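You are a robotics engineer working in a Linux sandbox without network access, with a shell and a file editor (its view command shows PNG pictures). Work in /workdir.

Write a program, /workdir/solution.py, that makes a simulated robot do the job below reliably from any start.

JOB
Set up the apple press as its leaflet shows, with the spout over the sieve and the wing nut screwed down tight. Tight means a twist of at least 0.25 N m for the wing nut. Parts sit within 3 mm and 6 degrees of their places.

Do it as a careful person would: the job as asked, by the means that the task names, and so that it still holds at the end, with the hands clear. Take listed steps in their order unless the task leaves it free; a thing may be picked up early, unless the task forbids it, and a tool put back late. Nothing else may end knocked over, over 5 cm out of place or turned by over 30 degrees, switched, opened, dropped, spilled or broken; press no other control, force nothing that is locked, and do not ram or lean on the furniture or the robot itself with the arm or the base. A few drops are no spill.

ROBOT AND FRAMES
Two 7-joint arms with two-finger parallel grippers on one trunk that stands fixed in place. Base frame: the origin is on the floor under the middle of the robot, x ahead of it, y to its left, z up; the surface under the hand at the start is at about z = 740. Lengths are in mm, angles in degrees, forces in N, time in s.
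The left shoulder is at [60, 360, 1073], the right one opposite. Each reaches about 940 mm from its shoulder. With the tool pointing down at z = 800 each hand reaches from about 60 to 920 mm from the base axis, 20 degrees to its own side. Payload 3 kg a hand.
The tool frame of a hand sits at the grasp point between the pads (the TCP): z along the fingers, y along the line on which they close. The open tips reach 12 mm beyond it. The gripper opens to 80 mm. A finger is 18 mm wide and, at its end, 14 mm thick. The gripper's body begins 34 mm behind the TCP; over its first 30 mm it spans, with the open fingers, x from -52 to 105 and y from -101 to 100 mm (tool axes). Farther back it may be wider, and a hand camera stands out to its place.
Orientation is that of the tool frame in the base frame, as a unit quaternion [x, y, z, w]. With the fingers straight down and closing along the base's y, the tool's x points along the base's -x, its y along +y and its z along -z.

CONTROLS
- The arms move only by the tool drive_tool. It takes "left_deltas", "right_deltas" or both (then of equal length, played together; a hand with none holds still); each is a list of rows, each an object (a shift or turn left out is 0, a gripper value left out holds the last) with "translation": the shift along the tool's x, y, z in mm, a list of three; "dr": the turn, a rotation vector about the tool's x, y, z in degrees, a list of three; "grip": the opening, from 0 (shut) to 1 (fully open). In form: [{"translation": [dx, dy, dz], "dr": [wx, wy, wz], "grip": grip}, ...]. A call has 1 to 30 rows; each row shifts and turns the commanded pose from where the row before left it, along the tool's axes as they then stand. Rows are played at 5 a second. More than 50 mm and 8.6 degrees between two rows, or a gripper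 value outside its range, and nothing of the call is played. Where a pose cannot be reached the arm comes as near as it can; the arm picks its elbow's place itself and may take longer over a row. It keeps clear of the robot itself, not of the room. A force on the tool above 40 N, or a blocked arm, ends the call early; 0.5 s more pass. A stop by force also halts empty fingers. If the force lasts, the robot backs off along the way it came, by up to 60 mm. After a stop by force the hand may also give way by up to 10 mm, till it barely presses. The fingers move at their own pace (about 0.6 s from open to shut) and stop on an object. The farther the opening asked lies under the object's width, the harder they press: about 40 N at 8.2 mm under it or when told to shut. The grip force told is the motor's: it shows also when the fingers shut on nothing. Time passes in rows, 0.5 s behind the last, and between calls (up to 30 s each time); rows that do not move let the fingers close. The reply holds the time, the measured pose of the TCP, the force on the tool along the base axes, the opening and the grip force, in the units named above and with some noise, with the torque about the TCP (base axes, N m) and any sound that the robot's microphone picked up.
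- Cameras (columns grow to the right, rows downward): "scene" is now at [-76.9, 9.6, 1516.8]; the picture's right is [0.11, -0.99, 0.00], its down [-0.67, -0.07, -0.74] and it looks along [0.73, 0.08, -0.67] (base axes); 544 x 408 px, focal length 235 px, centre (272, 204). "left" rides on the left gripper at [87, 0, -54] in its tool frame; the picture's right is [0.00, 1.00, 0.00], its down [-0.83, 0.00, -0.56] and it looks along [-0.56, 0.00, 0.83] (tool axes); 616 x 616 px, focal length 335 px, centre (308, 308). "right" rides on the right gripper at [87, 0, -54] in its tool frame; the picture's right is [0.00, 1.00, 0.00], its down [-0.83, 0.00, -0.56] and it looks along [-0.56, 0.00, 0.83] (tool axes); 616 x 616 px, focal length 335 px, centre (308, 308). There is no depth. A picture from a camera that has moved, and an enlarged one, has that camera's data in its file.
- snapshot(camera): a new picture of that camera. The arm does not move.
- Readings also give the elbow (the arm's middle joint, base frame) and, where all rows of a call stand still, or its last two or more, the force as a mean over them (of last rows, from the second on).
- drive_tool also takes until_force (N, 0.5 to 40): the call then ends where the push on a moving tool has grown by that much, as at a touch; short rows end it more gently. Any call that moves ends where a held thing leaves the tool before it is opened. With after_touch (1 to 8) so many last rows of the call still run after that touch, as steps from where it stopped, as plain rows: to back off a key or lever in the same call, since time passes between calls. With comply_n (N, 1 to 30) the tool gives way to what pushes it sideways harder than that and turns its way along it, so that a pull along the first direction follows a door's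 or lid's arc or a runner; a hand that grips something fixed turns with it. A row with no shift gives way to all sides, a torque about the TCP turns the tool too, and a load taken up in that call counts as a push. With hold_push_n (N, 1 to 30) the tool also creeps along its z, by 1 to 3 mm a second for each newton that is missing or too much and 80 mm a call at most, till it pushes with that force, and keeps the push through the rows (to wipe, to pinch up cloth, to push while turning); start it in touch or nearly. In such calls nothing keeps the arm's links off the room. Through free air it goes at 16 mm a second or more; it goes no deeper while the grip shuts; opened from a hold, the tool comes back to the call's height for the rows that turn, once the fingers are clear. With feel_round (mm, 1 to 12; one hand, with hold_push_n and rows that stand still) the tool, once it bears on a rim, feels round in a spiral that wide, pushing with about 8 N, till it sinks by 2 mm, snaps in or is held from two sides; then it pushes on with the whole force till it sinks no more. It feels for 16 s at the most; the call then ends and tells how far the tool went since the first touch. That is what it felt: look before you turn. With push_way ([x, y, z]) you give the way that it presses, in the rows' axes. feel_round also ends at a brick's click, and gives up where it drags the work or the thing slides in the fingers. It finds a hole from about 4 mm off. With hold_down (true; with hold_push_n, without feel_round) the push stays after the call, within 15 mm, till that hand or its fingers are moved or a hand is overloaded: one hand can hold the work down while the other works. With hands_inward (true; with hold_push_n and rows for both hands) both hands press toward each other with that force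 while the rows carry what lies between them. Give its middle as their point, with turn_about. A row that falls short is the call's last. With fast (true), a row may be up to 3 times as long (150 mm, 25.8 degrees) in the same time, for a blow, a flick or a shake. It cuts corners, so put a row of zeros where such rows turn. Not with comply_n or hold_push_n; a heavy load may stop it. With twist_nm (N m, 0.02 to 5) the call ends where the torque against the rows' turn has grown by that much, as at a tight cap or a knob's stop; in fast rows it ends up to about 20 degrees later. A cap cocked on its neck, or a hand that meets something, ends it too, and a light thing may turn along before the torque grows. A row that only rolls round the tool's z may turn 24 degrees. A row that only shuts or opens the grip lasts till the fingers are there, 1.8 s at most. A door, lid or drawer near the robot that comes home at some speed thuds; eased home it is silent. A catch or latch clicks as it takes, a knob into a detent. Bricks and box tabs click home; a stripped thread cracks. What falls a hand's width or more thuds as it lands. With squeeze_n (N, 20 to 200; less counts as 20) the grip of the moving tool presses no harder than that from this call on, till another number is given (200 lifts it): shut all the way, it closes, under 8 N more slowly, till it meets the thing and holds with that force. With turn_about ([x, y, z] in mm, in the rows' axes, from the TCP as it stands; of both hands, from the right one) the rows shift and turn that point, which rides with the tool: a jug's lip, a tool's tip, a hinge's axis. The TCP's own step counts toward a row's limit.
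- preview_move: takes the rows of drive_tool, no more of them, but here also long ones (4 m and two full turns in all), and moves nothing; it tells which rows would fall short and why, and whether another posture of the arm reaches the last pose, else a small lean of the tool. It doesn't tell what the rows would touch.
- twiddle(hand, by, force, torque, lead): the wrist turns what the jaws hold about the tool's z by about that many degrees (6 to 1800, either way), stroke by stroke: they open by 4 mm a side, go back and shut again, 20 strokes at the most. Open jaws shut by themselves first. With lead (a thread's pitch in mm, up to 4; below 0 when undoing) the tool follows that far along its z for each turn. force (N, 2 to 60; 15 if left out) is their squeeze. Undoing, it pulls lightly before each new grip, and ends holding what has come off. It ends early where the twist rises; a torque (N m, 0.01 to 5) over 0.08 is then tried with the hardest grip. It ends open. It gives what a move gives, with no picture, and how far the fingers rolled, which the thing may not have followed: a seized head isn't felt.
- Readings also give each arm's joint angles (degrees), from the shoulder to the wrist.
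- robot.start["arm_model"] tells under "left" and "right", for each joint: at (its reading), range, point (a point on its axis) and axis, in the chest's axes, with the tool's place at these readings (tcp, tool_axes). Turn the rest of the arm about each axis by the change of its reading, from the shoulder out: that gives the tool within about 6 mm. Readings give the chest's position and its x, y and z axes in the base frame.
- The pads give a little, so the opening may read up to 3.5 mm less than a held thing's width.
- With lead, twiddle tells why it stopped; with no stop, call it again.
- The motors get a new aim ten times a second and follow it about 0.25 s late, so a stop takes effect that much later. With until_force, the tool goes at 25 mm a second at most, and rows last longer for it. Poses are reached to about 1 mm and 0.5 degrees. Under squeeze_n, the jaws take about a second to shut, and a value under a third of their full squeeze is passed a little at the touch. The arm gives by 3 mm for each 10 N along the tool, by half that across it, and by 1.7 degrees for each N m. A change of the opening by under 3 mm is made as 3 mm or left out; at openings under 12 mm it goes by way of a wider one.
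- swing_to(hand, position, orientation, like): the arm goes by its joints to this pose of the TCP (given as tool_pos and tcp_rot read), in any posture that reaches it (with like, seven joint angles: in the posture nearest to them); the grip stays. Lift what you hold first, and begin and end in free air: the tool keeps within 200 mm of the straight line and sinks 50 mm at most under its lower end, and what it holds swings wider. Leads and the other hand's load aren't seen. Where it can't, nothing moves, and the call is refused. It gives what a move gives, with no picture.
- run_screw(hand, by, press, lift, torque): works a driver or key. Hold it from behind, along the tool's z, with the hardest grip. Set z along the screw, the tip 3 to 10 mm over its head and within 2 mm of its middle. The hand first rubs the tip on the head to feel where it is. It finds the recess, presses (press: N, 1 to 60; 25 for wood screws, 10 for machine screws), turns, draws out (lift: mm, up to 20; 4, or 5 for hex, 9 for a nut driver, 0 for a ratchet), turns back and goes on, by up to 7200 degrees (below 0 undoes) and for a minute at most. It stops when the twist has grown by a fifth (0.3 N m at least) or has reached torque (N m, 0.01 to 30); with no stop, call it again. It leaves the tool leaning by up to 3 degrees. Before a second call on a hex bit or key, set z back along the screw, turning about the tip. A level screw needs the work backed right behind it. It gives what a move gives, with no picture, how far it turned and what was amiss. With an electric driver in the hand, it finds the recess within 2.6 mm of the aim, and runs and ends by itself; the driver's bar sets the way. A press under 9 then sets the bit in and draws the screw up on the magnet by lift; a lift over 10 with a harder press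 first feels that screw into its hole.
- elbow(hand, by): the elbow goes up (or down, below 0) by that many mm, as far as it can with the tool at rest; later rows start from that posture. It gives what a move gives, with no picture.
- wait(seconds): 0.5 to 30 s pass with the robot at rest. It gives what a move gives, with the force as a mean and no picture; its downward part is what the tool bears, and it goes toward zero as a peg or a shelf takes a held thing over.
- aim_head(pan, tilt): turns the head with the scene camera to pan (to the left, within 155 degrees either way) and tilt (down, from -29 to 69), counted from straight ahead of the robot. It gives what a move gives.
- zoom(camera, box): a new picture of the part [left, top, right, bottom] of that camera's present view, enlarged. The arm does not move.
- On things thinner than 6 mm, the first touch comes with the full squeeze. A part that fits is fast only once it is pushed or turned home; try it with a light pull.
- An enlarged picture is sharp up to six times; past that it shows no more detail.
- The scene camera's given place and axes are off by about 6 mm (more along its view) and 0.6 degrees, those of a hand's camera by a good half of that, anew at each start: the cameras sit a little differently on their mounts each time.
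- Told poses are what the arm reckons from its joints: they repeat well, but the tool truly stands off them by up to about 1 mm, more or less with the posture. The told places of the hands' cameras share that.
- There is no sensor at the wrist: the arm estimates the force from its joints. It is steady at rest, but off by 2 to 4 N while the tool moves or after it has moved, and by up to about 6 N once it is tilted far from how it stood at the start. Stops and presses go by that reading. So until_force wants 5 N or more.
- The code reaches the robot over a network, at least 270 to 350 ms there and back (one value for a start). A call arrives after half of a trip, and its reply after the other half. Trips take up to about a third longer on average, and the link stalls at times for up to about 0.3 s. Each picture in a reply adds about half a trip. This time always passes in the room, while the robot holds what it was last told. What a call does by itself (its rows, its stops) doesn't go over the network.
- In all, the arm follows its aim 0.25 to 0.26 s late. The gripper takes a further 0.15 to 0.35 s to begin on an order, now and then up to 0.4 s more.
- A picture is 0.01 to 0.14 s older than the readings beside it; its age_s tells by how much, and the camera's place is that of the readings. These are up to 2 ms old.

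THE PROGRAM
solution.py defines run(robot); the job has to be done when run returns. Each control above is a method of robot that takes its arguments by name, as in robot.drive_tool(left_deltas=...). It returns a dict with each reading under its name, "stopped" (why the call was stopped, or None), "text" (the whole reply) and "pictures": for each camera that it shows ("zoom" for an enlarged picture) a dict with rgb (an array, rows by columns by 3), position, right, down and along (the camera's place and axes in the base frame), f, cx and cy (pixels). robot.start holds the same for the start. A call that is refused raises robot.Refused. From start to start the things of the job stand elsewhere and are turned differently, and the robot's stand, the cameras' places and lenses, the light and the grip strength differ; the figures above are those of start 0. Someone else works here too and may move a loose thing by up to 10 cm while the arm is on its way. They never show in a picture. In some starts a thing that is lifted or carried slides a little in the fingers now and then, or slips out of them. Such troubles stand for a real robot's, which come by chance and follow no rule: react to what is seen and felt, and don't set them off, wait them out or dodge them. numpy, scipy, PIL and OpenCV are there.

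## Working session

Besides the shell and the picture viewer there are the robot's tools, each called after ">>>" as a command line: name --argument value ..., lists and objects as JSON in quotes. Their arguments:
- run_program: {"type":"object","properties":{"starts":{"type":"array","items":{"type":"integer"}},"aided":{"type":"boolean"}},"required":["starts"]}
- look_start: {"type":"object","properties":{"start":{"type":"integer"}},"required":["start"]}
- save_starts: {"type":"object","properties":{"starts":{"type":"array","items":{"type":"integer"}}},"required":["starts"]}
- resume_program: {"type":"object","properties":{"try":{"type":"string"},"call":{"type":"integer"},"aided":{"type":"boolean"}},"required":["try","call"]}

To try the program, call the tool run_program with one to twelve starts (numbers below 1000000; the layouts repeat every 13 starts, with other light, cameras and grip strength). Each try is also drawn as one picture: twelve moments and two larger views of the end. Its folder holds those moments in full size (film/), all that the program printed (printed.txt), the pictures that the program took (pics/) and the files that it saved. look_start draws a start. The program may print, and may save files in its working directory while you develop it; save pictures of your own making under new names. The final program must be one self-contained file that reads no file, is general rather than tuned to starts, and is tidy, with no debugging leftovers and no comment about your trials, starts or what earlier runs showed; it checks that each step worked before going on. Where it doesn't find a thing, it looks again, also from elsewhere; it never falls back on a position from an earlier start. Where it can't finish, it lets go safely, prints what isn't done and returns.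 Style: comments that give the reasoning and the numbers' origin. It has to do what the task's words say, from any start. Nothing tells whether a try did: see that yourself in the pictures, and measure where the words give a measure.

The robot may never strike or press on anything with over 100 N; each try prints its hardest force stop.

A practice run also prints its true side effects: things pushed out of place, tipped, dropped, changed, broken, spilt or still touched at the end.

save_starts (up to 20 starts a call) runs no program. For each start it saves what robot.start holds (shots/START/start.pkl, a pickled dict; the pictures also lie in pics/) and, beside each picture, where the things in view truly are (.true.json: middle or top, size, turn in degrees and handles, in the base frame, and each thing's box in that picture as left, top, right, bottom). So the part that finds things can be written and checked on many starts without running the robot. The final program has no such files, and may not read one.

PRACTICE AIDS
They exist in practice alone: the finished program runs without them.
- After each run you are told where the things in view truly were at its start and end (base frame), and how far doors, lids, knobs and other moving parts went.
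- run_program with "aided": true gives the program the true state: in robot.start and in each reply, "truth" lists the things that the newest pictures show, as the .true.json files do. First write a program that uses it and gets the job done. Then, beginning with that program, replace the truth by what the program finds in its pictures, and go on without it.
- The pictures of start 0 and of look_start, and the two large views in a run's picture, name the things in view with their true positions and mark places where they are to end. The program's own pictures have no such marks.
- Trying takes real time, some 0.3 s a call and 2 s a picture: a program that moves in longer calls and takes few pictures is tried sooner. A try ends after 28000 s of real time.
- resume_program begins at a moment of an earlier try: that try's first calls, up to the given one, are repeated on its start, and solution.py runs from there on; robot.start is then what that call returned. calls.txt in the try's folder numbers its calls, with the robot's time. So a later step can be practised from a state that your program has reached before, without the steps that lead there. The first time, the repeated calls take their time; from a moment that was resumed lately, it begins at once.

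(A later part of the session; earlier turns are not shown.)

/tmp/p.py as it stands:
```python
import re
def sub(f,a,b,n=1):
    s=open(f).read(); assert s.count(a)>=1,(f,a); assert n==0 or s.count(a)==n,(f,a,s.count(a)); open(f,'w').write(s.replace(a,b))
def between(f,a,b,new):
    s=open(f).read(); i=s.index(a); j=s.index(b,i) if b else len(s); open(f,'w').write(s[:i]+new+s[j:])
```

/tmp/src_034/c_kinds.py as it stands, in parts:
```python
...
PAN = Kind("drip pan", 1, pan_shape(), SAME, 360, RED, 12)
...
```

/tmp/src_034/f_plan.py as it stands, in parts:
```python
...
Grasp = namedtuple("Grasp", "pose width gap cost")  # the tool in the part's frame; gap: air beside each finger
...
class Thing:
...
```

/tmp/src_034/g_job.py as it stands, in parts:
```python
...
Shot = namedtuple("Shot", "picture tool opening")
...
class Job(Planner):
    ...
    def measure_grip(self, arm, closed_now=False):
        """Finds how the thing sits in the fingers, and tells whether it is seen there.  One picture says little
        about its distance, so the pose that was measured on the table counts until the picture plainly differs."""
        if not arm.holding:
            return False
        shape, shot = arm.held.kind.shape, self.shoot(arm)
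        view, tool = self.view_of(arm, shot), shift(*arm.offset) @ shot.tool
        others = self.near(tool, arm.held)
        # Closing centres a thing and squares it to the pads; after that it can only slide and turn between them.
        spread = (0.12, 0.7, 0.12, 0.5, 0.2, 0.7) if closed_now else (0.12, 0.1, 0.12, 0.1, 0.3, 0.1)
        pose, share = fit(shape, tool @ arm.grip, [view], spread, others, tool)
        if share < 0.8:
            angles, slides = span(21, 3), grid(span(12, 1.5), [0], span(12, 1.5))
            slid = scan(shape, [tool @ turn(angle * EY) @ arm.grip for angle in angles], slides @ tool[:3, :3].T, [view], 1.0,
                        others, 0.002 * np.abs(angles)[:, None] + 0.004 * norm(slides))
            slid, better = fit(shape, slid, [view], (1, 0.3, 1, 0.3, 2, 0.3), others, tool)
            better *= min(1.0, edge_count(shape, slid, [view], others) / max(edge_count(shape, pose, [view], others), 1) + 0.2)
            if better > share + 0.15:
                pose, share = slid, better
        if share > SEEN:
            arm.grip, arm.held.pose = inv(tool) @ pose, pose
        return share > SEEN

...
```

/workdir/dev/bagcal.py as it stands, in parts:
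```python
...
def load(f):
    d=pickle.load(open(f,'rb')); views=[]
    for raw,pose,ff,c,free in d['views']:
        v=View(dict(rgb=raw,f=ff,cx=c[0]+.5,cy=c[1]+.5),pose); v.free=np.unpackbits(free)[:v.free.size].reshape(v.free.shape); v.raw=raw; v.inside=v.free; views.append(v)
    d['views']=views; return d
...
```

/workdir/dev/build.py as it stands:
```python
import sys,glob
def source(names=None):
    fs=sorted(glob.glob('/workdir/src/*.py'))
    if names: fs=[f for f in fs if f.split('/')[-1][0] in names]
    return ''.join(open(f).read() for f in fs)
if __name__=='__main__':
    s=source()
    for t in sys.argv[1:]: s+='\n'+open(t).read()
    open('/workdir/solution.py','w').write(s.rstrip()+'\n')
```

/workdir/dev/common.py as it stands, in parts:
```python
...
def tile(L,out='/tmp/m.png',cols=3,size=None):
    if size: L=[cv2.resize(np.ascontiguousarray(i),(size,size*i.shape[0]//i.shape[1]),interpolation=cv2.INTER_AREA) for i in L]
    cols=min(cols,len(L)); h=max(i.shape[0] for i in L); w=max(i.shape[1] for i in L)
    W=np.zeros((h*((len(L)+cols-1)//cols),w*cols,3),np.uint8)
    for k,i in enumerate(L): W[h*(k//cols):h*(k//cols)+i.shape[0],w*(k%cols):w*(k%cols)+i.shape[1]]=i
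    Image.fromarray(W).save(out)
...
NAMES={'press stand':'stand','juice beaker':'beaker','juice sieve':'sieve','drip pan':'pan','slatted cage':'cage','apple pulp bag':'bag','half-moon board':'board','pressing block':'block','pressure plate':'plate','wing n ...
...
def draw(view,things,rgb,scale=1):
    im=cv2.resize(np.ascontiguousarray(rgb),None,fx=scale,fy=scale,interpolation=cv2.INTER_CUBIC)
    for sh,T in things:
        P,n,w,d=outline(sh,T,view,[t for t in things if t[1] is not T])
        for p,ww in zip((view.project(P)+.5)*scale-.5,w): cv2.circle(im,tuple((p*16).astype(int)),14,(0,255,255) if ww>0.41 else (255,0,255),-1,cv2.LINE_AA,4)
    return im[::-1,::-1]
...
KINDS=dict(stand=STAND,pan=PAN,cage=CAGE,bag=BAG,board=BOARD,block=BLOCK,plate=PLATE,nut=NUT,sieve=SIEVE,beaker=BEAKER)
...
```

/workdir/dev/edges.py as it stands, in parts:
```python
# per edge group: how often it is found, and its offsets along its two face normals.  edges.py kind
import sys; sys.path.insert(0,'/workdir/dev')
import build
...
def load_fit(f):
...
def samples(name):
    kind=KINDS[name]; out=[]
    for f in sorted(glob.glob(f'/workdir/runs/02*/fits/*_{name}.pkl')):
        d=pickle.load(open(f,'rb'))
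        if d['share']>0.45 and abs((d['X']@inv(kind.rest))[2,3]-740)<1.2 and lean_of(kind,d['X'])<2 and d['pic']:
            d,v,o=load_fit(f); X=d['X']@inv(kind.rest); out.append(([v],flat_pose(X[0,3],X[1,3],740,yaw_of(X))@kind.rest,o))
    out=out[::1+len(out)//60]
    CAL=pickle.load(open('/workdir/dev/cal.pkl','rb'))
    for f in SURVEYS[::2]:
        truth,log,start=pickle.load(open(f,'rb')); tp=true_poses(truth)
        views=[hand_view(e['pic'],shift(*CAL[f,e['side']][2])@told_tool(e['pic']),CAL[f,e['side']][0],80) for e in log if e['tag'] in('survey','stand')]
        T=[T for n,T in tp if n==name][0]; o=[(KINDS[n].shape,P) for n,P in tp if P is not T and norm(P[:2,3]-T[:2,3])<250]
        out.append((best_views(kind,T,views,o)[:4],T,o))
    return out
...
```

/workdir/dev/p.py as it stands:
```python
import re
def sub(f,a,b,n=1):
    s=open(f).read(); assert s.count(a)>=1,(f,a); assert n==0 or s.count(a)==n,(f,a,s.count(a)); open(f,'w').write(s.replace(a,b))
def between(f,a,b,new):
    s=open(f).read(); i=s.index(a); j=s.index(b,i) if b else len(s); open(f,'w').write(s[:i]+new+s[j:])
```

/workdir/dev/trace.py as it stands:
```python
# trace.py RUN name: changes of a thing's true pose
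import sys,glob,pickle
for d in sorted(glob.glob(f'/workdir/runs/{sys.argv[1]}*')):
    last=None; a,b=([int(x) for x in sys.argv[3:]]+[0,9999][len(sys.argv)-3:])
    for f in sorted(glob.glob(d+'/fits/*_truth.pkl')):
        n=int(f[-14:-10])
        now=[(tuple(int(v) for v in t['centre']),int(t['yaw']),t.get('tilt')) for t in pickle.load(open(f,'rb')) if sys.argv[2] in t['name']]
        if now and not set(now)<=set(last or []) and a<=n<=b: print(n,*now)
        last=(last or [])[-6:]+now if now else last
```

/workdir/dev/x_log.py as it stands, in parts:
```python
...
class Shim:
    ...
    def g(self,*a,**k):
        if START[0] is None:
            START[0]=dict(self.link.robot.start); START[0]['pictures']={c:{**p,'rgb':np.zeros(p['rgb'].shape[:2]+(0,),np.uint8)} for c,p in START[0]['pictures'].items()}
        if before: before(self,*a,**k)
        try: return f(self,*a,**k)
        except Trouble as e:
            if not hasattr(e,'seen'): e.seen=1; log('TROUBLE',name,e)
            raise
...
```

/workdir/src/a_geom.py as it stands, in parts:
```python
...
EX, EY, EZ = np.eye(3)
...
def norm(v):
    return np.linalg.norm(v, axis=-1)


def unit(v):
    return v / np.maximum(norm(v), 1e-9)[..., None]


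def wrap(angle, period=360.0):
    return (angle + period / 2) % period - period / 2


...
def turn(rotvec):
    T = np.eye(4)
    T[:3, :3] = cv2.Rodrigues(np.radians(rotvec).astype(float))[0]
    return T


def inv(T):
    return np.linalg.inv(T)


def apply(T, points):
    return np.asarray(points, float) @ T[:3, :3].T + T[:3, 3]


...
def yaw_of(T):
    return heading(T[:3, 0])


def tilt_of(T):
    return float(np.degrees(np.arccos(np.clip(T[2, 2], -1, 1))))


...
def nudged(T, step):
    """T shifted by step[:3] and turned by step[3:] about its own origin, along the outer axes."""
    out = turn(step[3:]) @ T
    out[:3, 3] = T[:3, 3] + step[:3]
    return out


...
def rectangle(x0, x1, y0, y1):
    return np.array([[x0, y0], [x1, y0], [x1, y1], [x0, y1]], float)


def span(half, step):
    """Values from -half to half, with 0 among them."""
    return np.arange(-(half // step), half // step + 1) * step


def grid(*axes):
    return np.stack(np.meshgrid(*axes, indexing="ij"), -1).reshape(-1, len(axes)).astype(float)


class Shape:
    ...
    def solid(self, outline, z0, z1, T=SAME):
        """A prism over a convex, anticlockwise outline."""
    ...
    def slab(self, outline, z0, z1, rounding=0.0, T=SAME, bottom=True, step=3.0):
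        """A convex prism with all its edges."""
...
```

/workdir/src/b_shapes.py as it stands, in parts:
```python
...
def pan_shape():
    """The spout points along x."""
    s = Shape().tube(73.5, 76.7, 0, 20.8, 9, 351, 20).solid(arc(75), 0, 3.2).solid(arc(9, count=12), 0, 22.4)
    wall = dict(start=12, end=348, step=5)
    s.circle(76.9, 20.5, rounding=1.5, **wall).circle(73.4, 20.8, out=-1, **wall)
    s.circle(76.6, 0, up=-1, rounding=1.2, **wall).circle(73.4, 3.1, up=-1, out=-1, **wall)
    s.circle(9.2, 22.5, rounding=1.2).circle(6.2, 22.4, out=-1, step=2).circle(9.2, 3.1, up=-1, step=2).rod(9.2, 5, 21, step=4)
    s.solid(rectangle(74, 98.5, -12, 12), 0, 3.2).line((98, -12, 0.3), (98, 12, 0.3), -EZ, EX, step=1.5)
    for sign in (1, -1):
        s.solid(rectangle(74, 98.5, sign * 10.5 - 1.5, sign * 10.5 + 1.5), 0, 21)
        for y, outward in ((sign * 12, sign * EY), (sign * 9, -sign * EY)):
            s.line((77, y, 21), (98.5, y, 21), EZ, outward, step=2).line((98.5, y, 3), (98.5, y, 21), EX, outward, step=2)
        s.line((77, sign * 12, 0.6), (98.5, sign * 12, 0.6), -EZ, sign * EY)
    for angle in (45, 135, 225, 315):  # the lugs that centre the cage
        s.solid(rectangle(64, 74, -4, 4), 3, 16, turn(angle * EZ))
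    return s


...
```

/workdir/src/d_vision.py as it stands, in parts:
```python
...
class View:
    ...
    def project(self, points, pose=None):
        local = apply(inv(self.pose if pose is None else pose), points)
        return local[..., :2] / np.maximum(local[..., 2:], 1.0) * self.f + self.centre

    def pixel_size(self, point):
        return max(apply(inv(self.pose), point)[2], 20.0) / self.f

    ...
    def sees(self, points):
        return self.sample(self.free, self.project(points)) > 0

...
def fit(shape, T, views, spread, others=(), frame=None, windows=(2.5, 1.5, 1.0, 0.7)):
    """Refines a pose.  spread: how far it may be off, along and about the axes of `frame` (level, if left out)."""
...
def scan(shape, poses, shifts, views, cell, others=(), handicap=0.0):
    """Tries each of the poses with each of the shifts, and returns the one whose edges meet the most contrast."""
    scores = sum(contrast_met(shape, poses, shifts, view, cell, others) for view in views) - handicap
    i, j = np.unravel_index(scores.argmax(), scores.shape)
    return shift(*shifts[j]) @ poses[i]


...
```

View /tmp/m.png

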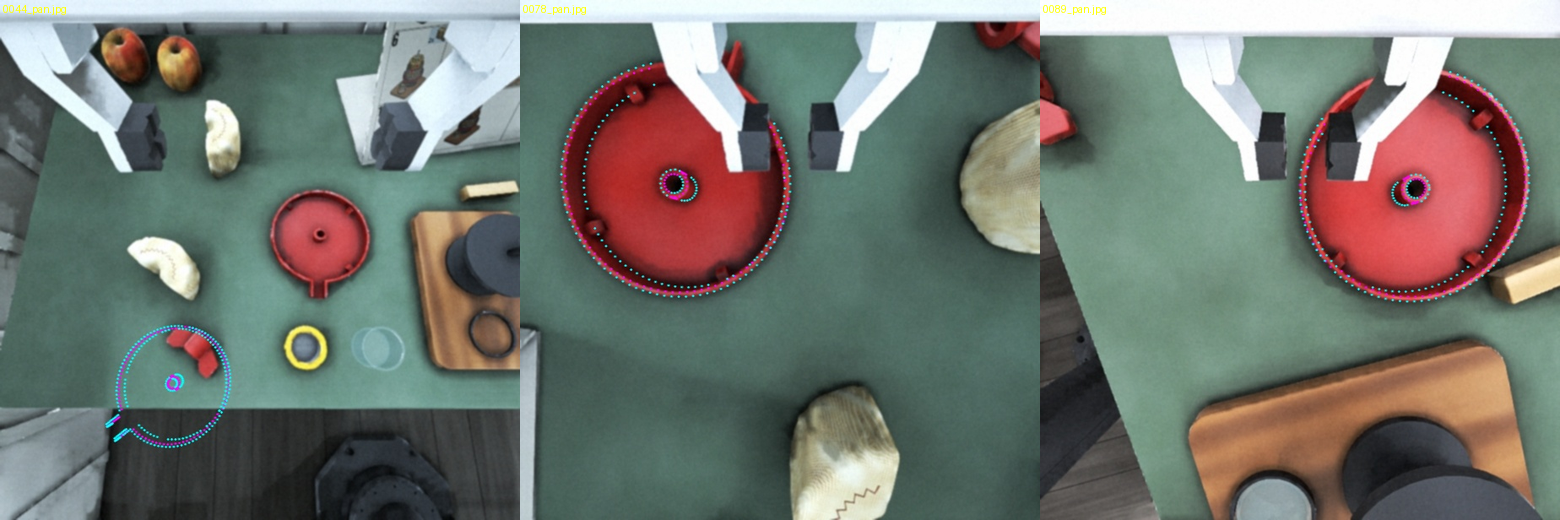

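```bash
cd /workdir && cat > /tmp/e.py <<'EOF'
import sys; sys.path.insert(0,'/workdir/dev')
from p import *
sub('src/b_shapes.py','''        s.solid(rectangle(64, 74, -4, 4), 3, 16, turn(angle * EZ))
''','''        s.slab(rectangle(64.5, 74, -3, 3), 3, 13, 0, turn(angle * EZ), bottom=False, step=1.5)
''')
EOF
python3 /tmp/e.py; cat > dev/t.py <<'EOF'
__name__='x'; exec(open('/workdir/dev/edges.py').read())
L=[]
for f in ['034_start33/fits/0089_pan.pkl','034_start33/fits/0093_pan.pkl','034_start26/fits/0082_pan.pkl']+[g[14:] for g in sorted(glob.glob('/workdir/runs/034_start2[78]/fits/*_pan.pkl'))[1:3]]:
    try: d,v,o=load_fit('/workdir/runs/'+f)
    except Exception as e: print(e); continue
    T=d['X']
    for a in (45,135,225,315):
        p=apply(T@turn(a*EZ),(69,0,8)); c=v.project(p); h=int(14/v.pixel_size(p))
        if v.sees(p[None])[0] and (c>h).all() and (c<616-h).all() and len(L)<15:
            x0,y0=(c-h).astype(int); im=draw(v,[(PAN.shape,T)],np.clip(v.raw*1.5,0,255).astype(np.uint8),5)[::-1,::-1]; L.append(im[5*y0:5*(y0+2*h),5*x0:5*(x0+2*h)])
tile(L,cols=5,size=300)
EOF
OMP_NUM_THREADS=1 python3 dev/t.py
```

```text
[Errno 2] No such file or directory: '/workdir/runs/034_start26/fits/0082_pan.pkl'
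```

View /tmp/m.png

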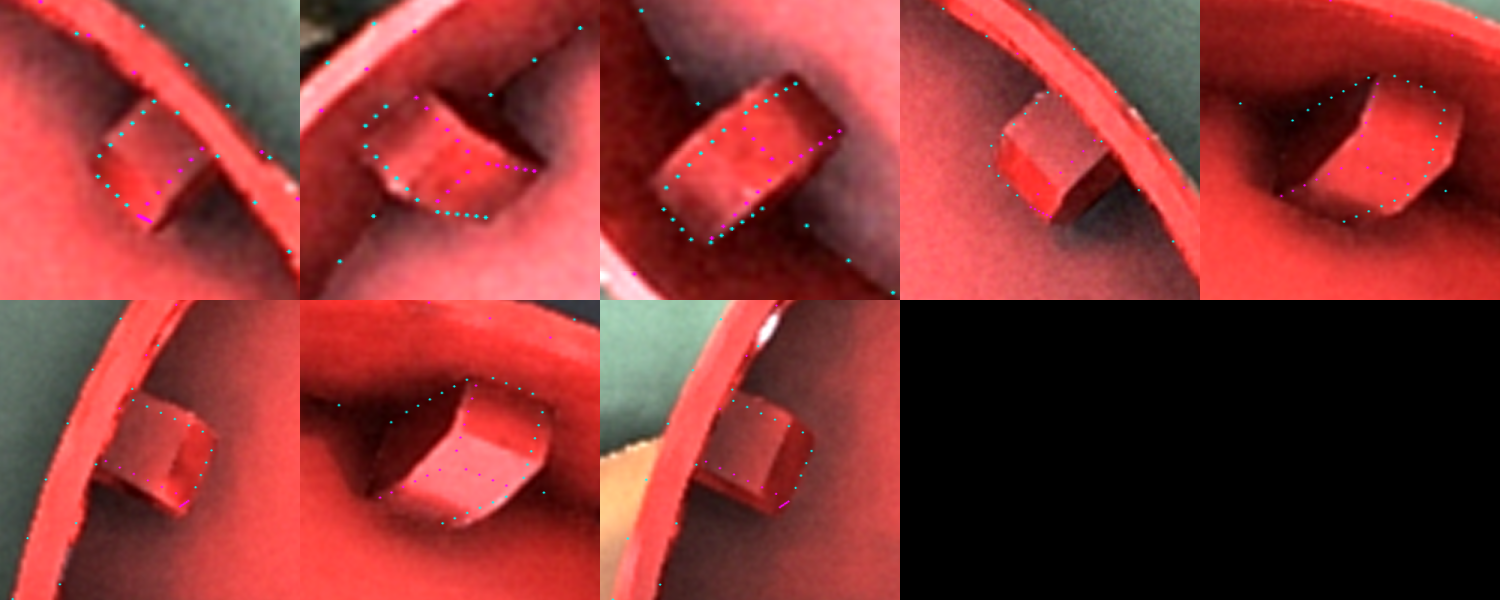

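```bash
cd /workdir && cat > /tmp/e.py <<'EOF'
import sys; sys.path.insert(0,'/workdir/dev')
from p import *
sub('src/b_shapes.py','''    for angle in (45, 135, 225, 315):  # the lugs that centre the cage
        s.slab(rectangle(64.5, 74, -3, 3), 3, 13, 0, turn(angle * EZ), bottom=False, step=1.5)
''','''    lug = np.array([(64.3, 3), (73.5, 3), (73.5, 13), (68, 13), (64.3, 7)])
    for angle in (45, 135, 225, 315):  # the lugs that centre the cage
        s.slab(lug, -4, 4, 0, turn(angle * EZ) @ turn(90 * EX), step=2)
''')
EOF
python3 /tmp/e.py; sed -i 's#/workdir/runs/02\*/fits#/workdir/runs/0[23]*/fits#' dev/edges.py; OMP_NUM_THREADS=1 python3 dev/t.py;  OMP_NUM_THREADS=1 python3 dev/edges.py pan | cut -c1-150 | sed -n '1p;20,50p'
```

```text
[Errno 2] No such file or directory: '/workdir/runs/034_start26/fits/0082_pan.pkl'
59 samples; shares [0.41 0.65 0.8  0.86]
[79. -9. 21.]          r 79.5 a[0 0 1] b[0. 1. 0.] wt  5.6 hit out nan>nan in 0.75>0.84 st0.31 da -0.64 db  0.07
[98.5 -9.   4.8]       r 98.9 a[1 0 0] b[0. 1. 0.] wt  2.8 hit out nan>nan in 0.67>0.68 st0.29 da -0.01 db  0.11
[ 79.7 -12.    0.6]    r 80.6 a[ 0  0 -1] b[ 0. -1.  0.] wt  2.0 hit out nan>nan in 0.64>0.56 st0.23 da -0.87 db -0.13
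[49.6 43.9  3. ]       r 66.3 a[ 1 -1  0] b[ 0. -0. -1.] wt  1.1 hit out nan>nan in 0.53>0.51 st0.18 da -0.04 db -0.57
[43.8 47.2  3. ]       r 64.3 a[-1 -1  0] b[ 0. -0. -1.] wt  2.2 hit out nan>nan in 0.79>0.81 st0.20 da -0.04 db -0.29
[43.9 49.6  3. ]       r 66.3 a[-1  1  0] b[ 0. -0. -1.] wt  1.1 hit out nan>nan in 0.57>0.64 st0.18 da -0.23 db  0.07
[54.8 49.1  4.7]       r 73.6 a[ 1 -1  0] b[0.7 0.7 0. ] wt  0.7 hit out nan>nan in 0.16>0.45 st0.21 da -0.12 db -0.57
[50.3 53.7  3. ]       r 73.5 a[ 0  0 -1] b[0.7 0.7 0. ] wt  0.1 hit out nan>nan in 0.00>0.50 st0.16 da -0.68 db -1.46
[49.1 54.8  4.7]       r 73.6 a[-1  1  0] b[0.7 0.7 0. ] wt  0.7 hit out nan>nan in 0.29>0.26 st0.09 da -0.62 db  1.03
[53.5 47.8 13. ]       r 71.8 a[ 1 -1  0] b[-0.  0.  1.] wt  0.9 hit out nan>nan in 0.75>0.72 st0.23 da  0.08 db -0.10
[50.3 53.7 13. ]       r 73.5 a[1 1 0] b[-0.  0.  1.] wt  2.2 hit out nan>nan in 0.76>0.80 st0.18 da -0.30 db  0.21
[47.8 53.5 13. ]       r 71.8 a[-1  1  0] b[-0.  0.  1.] wt  0.9 hit out nan>nan in 0.73>0.74 st0.23 da  0.05 db -0.16
[50.3 44.6 11.5]       r 67.2 a[ 1 -1  0] b[-0.6 -0.6  0.5] wt  1.3 hit out nan>nan in 0.50>0.69 st0.23 da  0.09 db  0.53
[46.4 49.8 13. ]       r 68.0 a[0 0 1] b[-0.6 -0.6  0.5] wt  1.5 hit out nan>nan in 0.44>0.69 st0.14 da -0.37 db  0.53
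[44.6 50.3 11.5]       r 67.2 a[-1  1  0] b[-0.6 -0.6  0.5] wt  1.6 hit out nan>nan in 0.65>0.64 st0.18 da -0.04 db  0.07
[48.3 42.6  5.7]       r 64.4 a[ 1 -1  0] b[-0.7 -0.7  0. ] wt  0.6 hit out nan>nan in 0.64>0.60 st0.14 da -0.19 db  0.04
[43.8 47.2  7. ]       r 64.3 a[-1 -1  1] b[-0.7 -0.7  0. ] wt  2.1 hit out nan>nan in 0.44>0.47 st0.16 da  0.63 db -0.72
[42.6 48.3  5.7]       r 64.4 a[-1  1  0] b[-0.7 -0.7  0. ] wt  0.5 hit out nan>nan in 0.48>0.59 st0.14 da -0.34 db -0.04
[-43.9  49.6   3. ]    r 66.3 a[1 1 0] b[ 0.  0. -1.] wt  1.8 hit out nan>nan in 0.63>0.82 st0.22 da  0.13 db -0.77
[-47.2  43.8   3. ]    r 64.3 a[ 1 -1  0] b[ 0.  0. -1.] wt  2.7 hit out nan>nan in 0.71>0.78 st0.22 da -0.10 db -0.36
[-49.6  43.9   3. ]    r 66.3 a[-1 -1  0] b[ 0.  0. -1.] wt  1.5 hit out nan>nan in 0.78>0.79 st0.20 da -0.11 db -0.07
[-49.1  54.8   4.7]    r 73.6 a[1 1 0] b[-0.7  0.7  0. ] wt  1.7 hit out nan>nan in 0.40>0.55 st0.13 da -0.88 db  1.00
[-54.8  49.1   4.7]    r 73.6 a[-1 -1  0] b[-0.7  0.7  0. ] wt  0.3 hit out nan>nan in 0.45>0.45 st0.19 da  0.09 db -0.71
[-47.8  53.5  13. ]    r 71.8 a[1 1 0] b[-0. -0.  1.] wt  1.2 hit out nan>nan in 0.85>0.85 st0.18 da -0.00 db  0.01
[-53.7  50.3  13. ]    r 73.5 a[-1  1  0] b[-0. -0.  1.] wt  2.2 hit out nan>nan in 0.55>0.56 st0.15 da -0.11 db  0.16
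[-53.5  47.8  13. ]    r 71.8 a[-1 -1  0] b[-0. -0.  1.] wt  1.3 hit out nan>nan in 0.69>0.73 st0.20 da  0.13 db -0.09
[-44.6  50.3  11.5]    r 67.2 a[1 1 0] b[ 0.6 -0.6  0.5] wt  1.5 hit out nan>nan in 0.75>0.80 st0.21 da  0.07 db  0.51
[-49.8  46.4  13. ]    r 68.0 a[0 0 1] b[ 0.6 -0.6  0.5] wt  1.5 hit out nan>nan in 0.58>0.77 st0.16 da  0.05 db  0.80
[-50.3  44.6  11.5]    r 67.2 a[-1 -1  0] b[ 0.6 -0.6  0.5] wt  1.9 hit out nan>nan in 0.63>0.77 st0.20 da  0.20 db  0.46
[-42.6  48.3   5.7]    r 64.4 a[1 1 0] b[ 0.7 -0.7  0. ] wt  0.6 hit out nan>nan in 0.65>0.58 st0.14 da  0.27 db -0.19
[-47.2  43.8   7. ]    r 64.3 a[ 1 -1  1] b[ 0.7 -0.7  0. ] wt  2.2 hit out nan>nan in 0.38>0.65 st0.16 da  1.70 db -1.21
```

View /tmp/m.png

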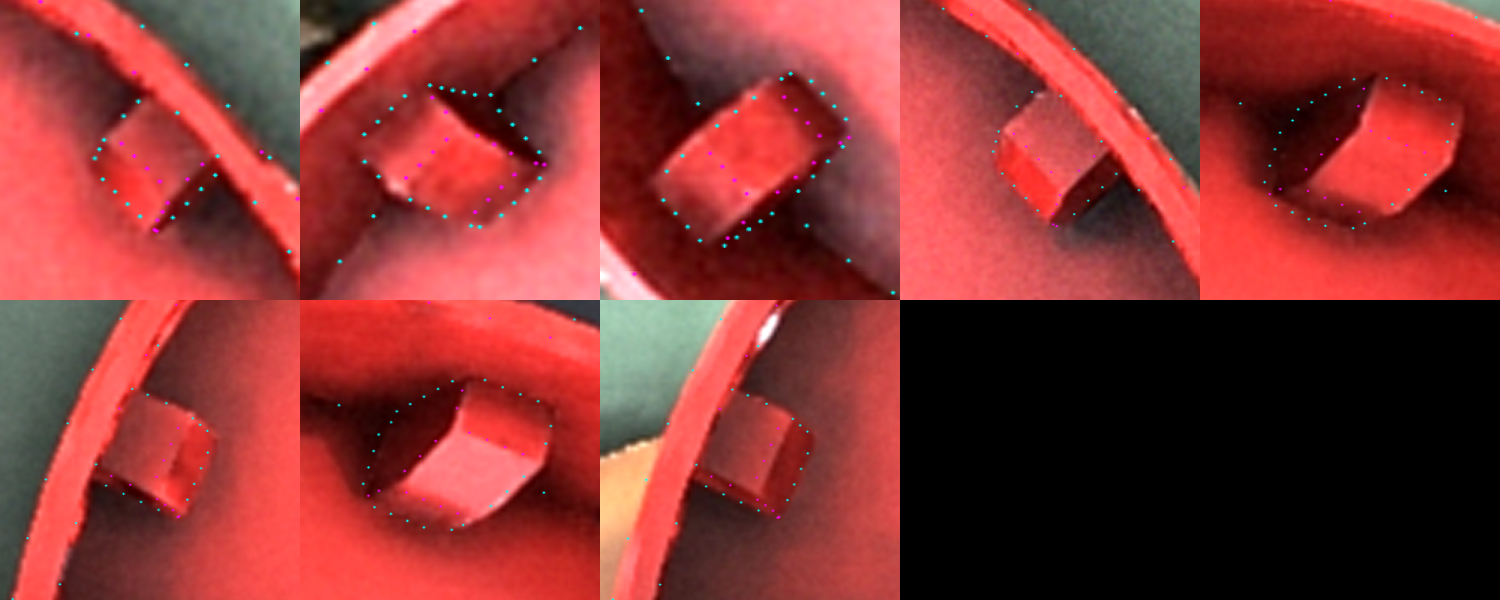

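```bash
cd /workdir && sed -i 's/(68, 13), (64.3, 7)\])/(67.3, 13), (64.3, 6.5)])/' src/b_shapes.py && grep -A52 "take drip pan" runs/034_start30/log.txt | sed -n 14,60p | grep -v "err\|snapshot" | cut -c1-175; python3 dev/trace.py 034_start30 pan 70 110
```

```text
  83 t=181 drive l n=1 {'until_force': 14.0} p=[718.0, 401.5, 790.5] F=[-0.5, -1.3, -3.4] M=[0.4, 0.27, 0.09] o=3.4 g=33.6 q7=-55.9 q=[-21.7, 43.3, 14.0]  
== put [685.13  89.27 820.09] -179.9
  84 t=187 drive l n=23  p=[657.4, 158.6, 1055.6] F=[-0.5, -0.6, -2.1] M=[0.2, 0.4, 0.29] o=3.4 g=32.5 q7=-96.0 q=[0.2, 6.0, 21.3]  
     fit pan share=0.60 d=[-0.27  0.03 -0.14 -0.03 -0.29  0.08] at=[ 684.35   89.72 1035.94] yaw=179.8 tilt=0.5
     fit pan share=0.70 d=[0.15 0.01 0.21 0.14 0.69 0.13] at=[ 685.4    90.1  1030.55] yaw=179.9 tilt=0.6
  86 t=190 drive l n=3 {'until_force': 7.0} p=[658.2, 158.1, 1032.6] F=[-0.7, -2.2, -2.6] M=[0.34, 0.19, 0.46] o=3.4 g=32.7 q7=-91.1 q=[0.9, 8.5, 20.7]  
     fit pan share=0.66 d=[-0.16 -0.03 -0.02  0.02 -0.2   0.05] at=[ 685.39   89.57 1012.15] yaw=-179.8 tilt=0.3
     fit pan share=0.73 d=[-0.23  0.1   0.11  0.1   0.23  0.12] at=[ 686.19   89.76 1008.75] yaw=-179.8 tilt=0.4
  88 t=191 drive l n=2  p=[658.1, 158.1, 1032.6] F=[-0.7, -2.3, -2.7] M=[0.34, 0.18, 0.47] o=3.4 g=33.3 q7=-91.1 q=[0.9, 8.5, 20.7]  
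  89 t=196 drive l n=5 {'until_force': 7.0} p=[657.1, 158.6, 953.3] F=[0.5, -1.5, -3.0] M=[0.25, 0.49, 0.18] o=3.1 g=33.1 q7=-76.9 q=[3.1, 16.6, 17.5] STOP stopped in row 3 (l
  90 t=198 drive l n=9  p=[657.6, 157.6, 1031.8] F=[0.4, -1.7, -3.5] M=[0.27, 0.37, 0.29] o=3.1 g=33.3 q7=-90.8 q=[1.3, 8.3, 20.1]  
     fit pan share=0.67 d=[ 0.37 -0.01  0.19  0.06  0.21 -0.13] at=[ 685.14   88.83 1012.02] yaw=-179.8 tilt=0.4
     fit pan share=0.71 d=[ 0.17 -0.01  0.1   0.15  1.95  0.21] at=[ 686.6    89.36 1007.55] yaw=180.0 tilt=1.8
  92 t=200 drive l n=2  p=[659.1, 157.9, 1032.3] F=[-0.2, -1.7, -3.0] M=[0.48, 0.34, 0.22] o=3.1 g=33.2 q7=-91.0 q=[1.3, 8.5, 20.1]  
  93 t=202 drive l n=5 {'until_force': 7.0} p=[658.7, 158.1, 1022.7] F=[-0.9, -0.7, -0.9] M=[0.12, 0.05, 0.16] o=2.9 g=32.9 q7=-88.6 q=[1.4, 9.3, 19.6] STOP stopped in row 1 (
  94 t=203 drive l n=2  p=[658.7, 158.3, 1030.0] F=[-1.0, -3.2, -2.2] M=[0.33, 0.32, 0.31] o=2.9 g=33.0 q7=-90.4 q=[1.5, 8.7, 19.9]  
     fit pan share=0.58 d=[ 0.7   0.07  0.22  0.04  0.61 -0.22] at=[ 686.91   89.84 1009.93] yaw=-179.7 tilt=0.9
     fit pan share=0.81 d=[ 0.12  0.19 -0.46  0.15  0.15  0.17] at=[ 688.75   90.39 1005.84] yaw=-179.9 tilt=3.4
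  96 t=205 drive l n=2  p=[656.9, 158.5, 1036.0] F=[0.9, -1.6, -3.4] M=[0.14, 0.37, 0.28] o=2.9 g=33.4 q7=-97.3 q=[0.5, 8.0, 20.9]  
  97 t=213 drive l n=5 {'until_force': 7.0} p=[655.5, 158.4, 842.4] F=[-2.1, -1.3, -2.3] M=[0.35, 0.12, 0.31] o=2.9 g=32.3 q7=-63.8 q=[7.2, 30.1, 12.1]  
  98 t=215 drive l n=2  p=[655.5, 158.4, 842.5] F=[-0.1, -1.9, 0.6] M=[0.23, 0.19, 0.41] o=14.9 g=0.1 q7=-63.8 q=[7.2, 30.1, 12.1]  
  99 t=224 drive l n=5 {'until_force': 7.0} p=[655.8, 158.6, 1056.9] F=[0.1, -2.0, -0.5] M=[0.07, 0.21, 0.19] o=14.9 g=0.2 q7=-101.0 q=[1.1, 5.8, 20.4]  
     fit pan share=0.60 d=[-0.62  1.62 -0.    0.   -0.    0.36] at=[684.52  88.8  820.09] yaw=-174.1 tilt=0.0
     fit pan share=0.60 d=[-0.59 -0.38  0.32  0.47 -0.25  0.11] at=[684.54  88.89 820.41] yaw=-179.8 tilt=0.5
     fit pan share=0.60 d=[ 0.02  0.02  0.12  0.19 -0.14  0.12] at=[684.53  88.82 820.21] yaw=-174.0 tilt=0.2
82 ((724, 330, 751), -94, 0)
85 ((674, 88, 1044), -85, 2)
87 ((675, 88, 1020), -84, 3)
91 ((675, 88, 1020), -84, 2)
95 ((677, 88, 1018), -83, 3)
100 ((673, 88, 831), -83, 0)
```

```bash
cd /workdir && cat > dev/t_sag.py <<'EOF'
# in-hand fits against the truth, for thin-wall grasps
__name__='x'; exec(open('/workdir/dev/edges.py').read())
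name=sys.argv[1]; kind=KINDS[name]; R={}
for run in sorted(glob.glob('/workdir/runs/034*'))+sorted(glob.glob('/workdir/runs/024*')):
    fs=[f for f in sorted(glob.glob(run+f'/fits/*_{name}.pkl'))]; ref=None
    for f in fs:
        d=pickle.load(open(f,'rb'))
        if d['frame'] is None: ref=None; continue
        d,v,o=load_fit(f); tool=d['frame']
        if ref is None:
            g=inv(tool)@fit(kind.shape,d['T'],[v],(0.12,0.7,0.12,0.5,0.2,0.7),o,tool)[0]; ref={k:g for k in (0.1,0.5,1.0,2.0)}; continue
        tr=[t for t in pickle.load(open(f.rsplit('_',1)[0]+'_truth.pkl','rb')) if NAMES.get(t['name'])==name]
        if not tr: continue
        line=f"{run[18:]}:{f[-12:-8] if name=='pan' else f[-13:-9]} tilt {tr[0]['tilt']}"
        for k in ref:
            X,share=fit(kind.shape,tool@ref[k],[v],(0.12,0.1,0.12,k,0.3,k),o,tool,windows=(3.5,2.5,1.5,1.0,0.7)); ref[k]=inv(tool)@X
            e=apply(X,kind.shape.middle)-tr[0]['centre']; R.setdefault(k,[]).append(np.r_[e,share])
            line+=f" | {share:.2f} {e.round(1)} {tilt_of(X):.1f}"
        if 'v' in sys.argv: print(line)
for k in R: r=np.array(R[k]); print(k,len(r),'rms',np.sqrt((r[:,:3]**2).mean(0)),'max',np.abs(r[:,:3]).max(0),'share',r[:,3].mean())
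EOF
export OMP_NUM_THREADS=1; python3 dev/t_sag.py pan v > /tmp/a0 & python3 dev/t_sag.py cage > /tmp/a1; wait; cut -c1-175 /tmp/a0 | awk 'NR%2==1 || /rms/'; cat /tmp/a1
```

```text
start26:0109 tilt 5 | 0.45 [ 0.2 -1.  13.1] 0.4 | 0.43 [ 0.1 -0.9 14.1] 0.5 | 0.43 [ 0.1 -0.8 14.8] 0.8 | 0.41 [ 0.1 -0.9 15.1] 1.0
start27:0110 tilt 0 | 0.79 [0.7 0.6 0.4] 0.4 | 0.79 [0.7 0.6 0.1] 0.4 | 0.78 [0.7 0.6 0. ] 0.3 | 0.80 [0.7 0.6 0. ] 0.3
start28:0089 tilt 0 | 0.72 [-0.3  0.2 -0.5] 0.1 | 0.81 [-0.3  0.2 -1. ] 0.5 | 0.81 [-0.3  0.1 -1. ] 0.6 | 0.81 [-0.3  0.1 -1.1] 0.6
start30:0085 tilt 2 | 0.62 [-0.6  1.8  3.9] 1.1 | 0.63 [-0.6  1.8  3.4] 0.6 | 0.58 [-0.6  1.9  3.1] 0.4 | 0.60 [-0.6  1.9  3.2] 0.4
start30:0091 tilt 2 | 0.62 [-0.7  0.9  3.7] 0.9 | 0.69 [-0.4  1.1  2. ] 0.7 | 0.66 [-0.4  1.2  1.4] 1.2 | 0.69 [-0.4  1.3  1.2] 1.4
start32:0145 tilt 0 | 0.83 [ 1.7  1.  -0.4] 0.2 | 0.83 [ 1.7  1.  -0.6] 0.4 | 0.82 [ 1.7  1.  -0.7] 0.5 | 0.83 [ 1.7  0.9 -0.7] 0.6
start33:0097 tilt 0 | 0.80 [ 0.1 -0.6  0.5] 0.3 | 0.86 [ 0.4 -0.6 -0.1] 0.7 | 0.85 [ 0.4 -0.5 -0.1] 0.8 | 0.87 [ 0.4 -0.5 -0.1] 0.8
start33:0103 tilt 0 | 0.78 [ 0.4 -0.5  0.9] 0.3 | 0.85 [ 0.7 -0.2  0.4] 0.4 | 0.86 [ 0.7 -0.2  0.4] 0.4 | 0.85 [ 0.7 -0.2  0.4] 0.4
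start34:0090 tilt 1 | 0.56 [1.1 0.6 1.1] 0.3 | 0.70 [ 0.3  0.6 -0.8] 1.6 | 0.69 [ 0.3  0.6 -1. ] 1.9 | 0.69 [ 0.3  0.6 -1. ] 2.0
start35:0102 tilt 1 | 0.71 [1.3 1.5 0.7] 0.7 | 0.74 [1.4 1.5 0. ] 1.0 | 0.76 [1.4 1.5 0. ] 1.1 | 0.76 [ 1.4  1.5 -0. ] 1.1
start35:0108 tilt 0 | 0.74 [ 1.4  0.8 -0.1] 0.2 | 0.74 [ 1.4  0.8 -0.7] 0.7 | 0.73 [ 1.4  0.8 -0.7] 0.8 | 0.75 [ 1.4  0.8 -0.7] 0.8
start35:0116 tilt 0 | 0.73 [2.3 1.8 0.5] 0.4 | 0.72 [2.4 1.8 0.3] 0.2 | 0.73 [2.4 1.8 0.3] 0.2 | 0.73 [2.4 1.8 0.2] 0.2
start14:0085 tilt 0 | 0.83 [ 1.1 -0.   0. ] 0.1 | 0.84 [ 1.1 -0.   0. ] 0.1 | 0.84 [1.1 0.  0. ] 0.1 | 0.84 [1.1 0.  0. ] 0.1
start14:0091 tilt 1 | 0.78 [ 0.5 -0.6 -0.3] 0.4 | 0.78 [ 0.5 -0.6 -0.3] 0.4 | 0.78 [ 0.5 -0.6 -0.3] 0.4 | 0.79 [ 0.5 -0.6 -0.3] 0.4
start43:0110 tilt 1 | 0.83 [ 0.4  0.5 -0.4] 0.4 | 0.85 [ 0.4  0.4 -0.4] 0.5 | 0.84 [ 0.4  0.4 -0.4] 0.5 | 0.84 [ 0.4  0.4 -0.4] 0.5
start43:0116 tilt 0 | 0.84 [ 0.4 -0.5 -0.4] 0.3 | 0.88 [ 0.4 -0.7 -0.4] 0.1 | 0.87 [ 0.4 -0.7 -0.4] 0.0 | 0.86 [ 0.4 -0.7 -0.4] 0.0
start46:0118 tilt 62 | 0.39 [44.4 -1.2 70.1] 0.5 | 0.42 [44.4 -1.  70.1] 0.4 | 0.42 [44.4 -0.8 70.2] 0.5 | 0.43 [44.4 -0.9 70.1] 0.5
start46:0143 tilt 16 | 0.50 [ 3.7  0.2 23.4] 0.1 | 0.53 [ 3.7  1.2 23.4] 0.2 | 0.53 [ 3.7  1.2 23.4] 0.3 | 0.53 [ 3.7  1.3 23.4] 0.3
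start46:0167 tilt 19 | 0.21 [  5.2 -18.8  28.5] 0.1 | 0.25 [  5.1 -18.   28.5] 0.1 | 0.25 [  5.1 -17.1  28.5] 1.2 | 0.25 [  5.1 -16.7  28.6] 1.7
start46:0217 tilt 2 | 0.76 [0.9 0.2 0.4] 0.8 | 0.74 [ 0.9  0.1 -0.1] 1.2 | 0.73 [ 0.9  0.1 -0.1] 1.3 | 0.74 [ 0.8  0.1 -0.2] 1.3
0.1 40 rms [ 7.2   3.62 14.04] max [44.42 18.83 70.14] share 0.6802405850114664
0.5 40 rms [ 7.21  3.44 14.1 ] max [44.43 18.03 70.14] share 0.6933283056622268
1.0 40 rms [ 7.21  3.22 14.14] max [44.44 17.11 70.16] share 0.6962287898821684
2.0 40 rms [ 7.2   3.17 14.15] max [44.44 16.73 70.14] share 0.7014193003591663
0.1 26 rms [0.6  0.62 0.91] max [1.38 1.26 2.95] share 0.8633141218601194
0.5 26 rms [0.57 0.66 0.83] max [1.2  1.29 2.73] share 0.8673791137200024
1.0 26 rms [0.57 0.68 0.78] max [1.19 1.3  2.53] share 0.868599976862192
2.0 26 rms [0.57 0.68 0.76] max [1.19 1.3  2.46] share 0.8681183093003569
```

```bash
cd /workdir && cat > /tmp/e.py <<'EOF'
import sys; sys.path.insert(0,'/workdir/dev')
from p import *
between('src/g_job.py','        # Closing centres a thing','            better *= ','''        # Closing centres a thing and squares it to the pads; after that it can only slide and turn between them,
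        # and sag if it is held by a thin wall.
        sag = 1.0 if arm.grasp.width < 10 else 0.1
        spread = (0.12, 0.7, 0.12, 0.5, 0.2, 0.7) if closed_now else (0.12, 0.1, 0.12, sag, 0.3, sag)
        pose, share = fit(shape, tool @ arm.grip, [view], spread, others, tool)
        if share < 0.8:
            angles, slides = grid(span(21, 3), span(4.5 * sag, 1.5)), grid(span(12, 1.5), [0], span(12, 1.5))
            poses = [nudged(tool, np.r_[0, 0, 0, turned * tool[:3, 1] + sagged * unit(np.cross(tool[:3, 1], EZ))]) @ arm.grip
                     for turned, sagged in angles]
            slid = scan(shape, poses, slides @ tool[:3, :3].T, [view], 1.0, others,
                        0.002 * norm(angles)[:, None] + 0.004 * norm(slides))
            slid, better = fit(shape, slid, [view], (1, 0.3, 1, max(sag, 0.3), 2, max(sag, 0.3)), others, tool)
''')
EOF
python3 /tmp/e.py; cat > dev/t_sag.py <<'EOF'
# in-hand measurements against the truth
__name__='x'; exec(open('/workdir/dev/edges.py').read())
class A:
    holding=True; offset=np.zeros(3)
class J(Job):
    def __init__(s): pass
    def shoot(s,arm): return Shot(None,s.tool,0)
    def view_of(s,arm,shot): return s.view
    def near(s,*a): return s.others
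for name in sys.argv[1:]:
  kind=KINDS[name]; R=[]
  for run in sorted(glob.glob('/workdir/runs/034*'))+sorted(glob.glob('/workdir/runs/024*')):
    ref=None
    for f in sorted(glob.glob(run+f'/fits/*_{name}.pkl')):
        d=pickle.load(open(f,'rb'))
        if d['frame'] is None: ref=None; continue
        d,v,o=load_fit(f); tool=d['frame']; j=J(); j.tool,j.view,j.others=tool,v,o
        a=A(); a.held=Thing(kind); a.grasp=Grasp(None,5 if name in('pan','cage') else 30,0,0); a.grip=inv(tool)@d['T'] if ref is None else ref
        ok=j.measure_grip(a,ref is None); ref=a.grip; X=tool@ref; m=apply(X,kind.shape.middle)
        tr=[t for t in pickle.load(open(f.rsplit('_',1)[0]+'_truth.pkl','rb')) if NAMES.get(t['name'])==name]
        if not tr: continue
        tr=min(tr,key=lambda t:norm(m-t['centre'])); e=m-tr['centre']; yaw=wrap(yaw_of(X)-tr['yaw']+(90 if name=='pan' else 0),kind.period) if name in('pan','bag','board','block') else 0
        R.append(np.r_[e,yaw])
        if norm(e)>2 or abs(yaw)>2.5 or not ok: print(f"{run[18:]}:{f.split('/')[-1][:4]} tilt {tr['tilt']} {tilt_of(X):.1f} {ok} {e.round(1)} yaw {yaw:.1f}")
  r=np.array(R); print(name,len(r),'median',np.median(np.abs(r),0),'p90',np.percentile(np.abs(r),90,0))
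EOF
export OMP_NUM_THREADS=1; python3 dev/t_sag.py pan > /tmp/a0 & python3 dev/t_sag.py cage bag beaker sieve > /tmp/a1; wait; cat /tmp/a0 /tmp/a1
```

```text
start28:0086 tilt 0 0.4 True [-0.1  0.3 -0.8] yaw -3.6
start28:0089 tilt 0 0.6 True [-0.3  0.2 -1. ] yaw -3.2
start28:0091 tilt 0 0.7 True [ 0.9 -0.2 -1.3] yaw -3.3
start30:0082 tilt 0 0.8 True [-0.6  1.1  1.4] yaw -4.9
start30:0085 tilt 2 0.5 True [-0.6  1.8  3.4] yaw -5.4
start30:0087 tilt 3 0.7 True [-0.4  1.6  2.9] yaw -5.9
start30:0091 tilt 2 0.4 True [-0.5  1.   2.4] yaw -5.6
start30:0095 tilt 3 1.5 True [-0.6  2.2  1.2] yaw -6.0
start32:0145 tilt 0 0.4 True [ 1.7  1.  -0.6] yaw -0.5
start34:0088 tilt 1 0.5 True [1.3 0.8 1.3] yaw 0.8
start35:0098 tilt 0 0.3 True [-2.2  0.1 -0.4] yaw -0.4
start35:0102 tilt 1 1.1 True [1.4 1.5 0. ] yaw -0.1
start35:0104 tilt 0 0.3 True [ 1.7  1.6 -0.6] yaw -0.1
start35:0112 tilt 0 0.7 True [2.1 1.7 0.2] yaw -0.3
start35:0116 tilt 0 0.3 True [2.4 1.9 0.3] yaw -0.2
start46:0118 tilt 62 0.4 False [44.5 -1.1 70.3] yaw -0.2
start46:0145 tilt 15 14.8 True [ 3.3 -2.  -0.7] yaw 0.4
start46:0167 tilt 19 6.7 True [  1.2 -17.1  40.9] yaw -12.4
start46:0169 tilt 13 3.4 True [ 0.2 -9.3 17.4] yaw -8.5
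pan 56 median [0.73 0.6  0.4  0.35] p90 [1.76 1.78 1.86 5.12]
start43:0135 tilt 1 4.2 True [ 0.6  2.6 -0. ] yaw 0.0
start43:0137 tilt 2 3.2 True [ 0.6  2.1 -0.2] yaw 0.0
cage 40 median [0.35 0.4  0.22 0.  ] p90 [0.74 1.19 0.61 0.  ]
start26:0147 tilt 1 3.4 True [ 0.9 -3.1 -2. ] yaw 3.0
start28:0165 tilt 0 178.9 True [-1.   0.3  1.1] yaw 179.8
start28:0168 tilt 110 69.1 True [-1.1 -1.1  2.7] yaw -179.4
start28:0212 tilt 90 84.7 True [ 0.3 -1.2  3.4] yaw -179.9
start28:0216 tilt 129 45.3 True [-0.1  1.2  3.5] yaw 179.9
start32:0218 tilt 90 94.0 True [-1.   1.2  1.8] yaw 0.0
start32:0268 tilt 90 92.3 True [ 2.4 -2.4  2. ] yaw -0.1
start32:0271 tilt 51 52.8 True [1.7 3.3 1. ] yaw -2.2
start32:0319 tilt 90 89.9 True [ 0.3 -0.2 -1.1] yaw 179.5
start32:0374 tilt 90 90.4 True [-0.7  1.1 -2.1] yaw 179.8
start32:0399 tilt 90 89.2 True [ 0.3 -0.2 -1.6] yaw -179.8
bag 77 median [0.65 0.45 0.37 0.25] p90 [1.31 1.19 1.33 2.52]
start26:0056 tilt 1 0.2 True [ 2.1 -0.  -0.4] yaw 0.0
beaker 32 median [0.59 0.42 0.2  0.  ] p90 [1.65 0.98 0.52 0.  ]
sieve 33 median [0.54 0.5  0.33 0.  ] p90 [0.93 1.   0.58 0.  ]
```

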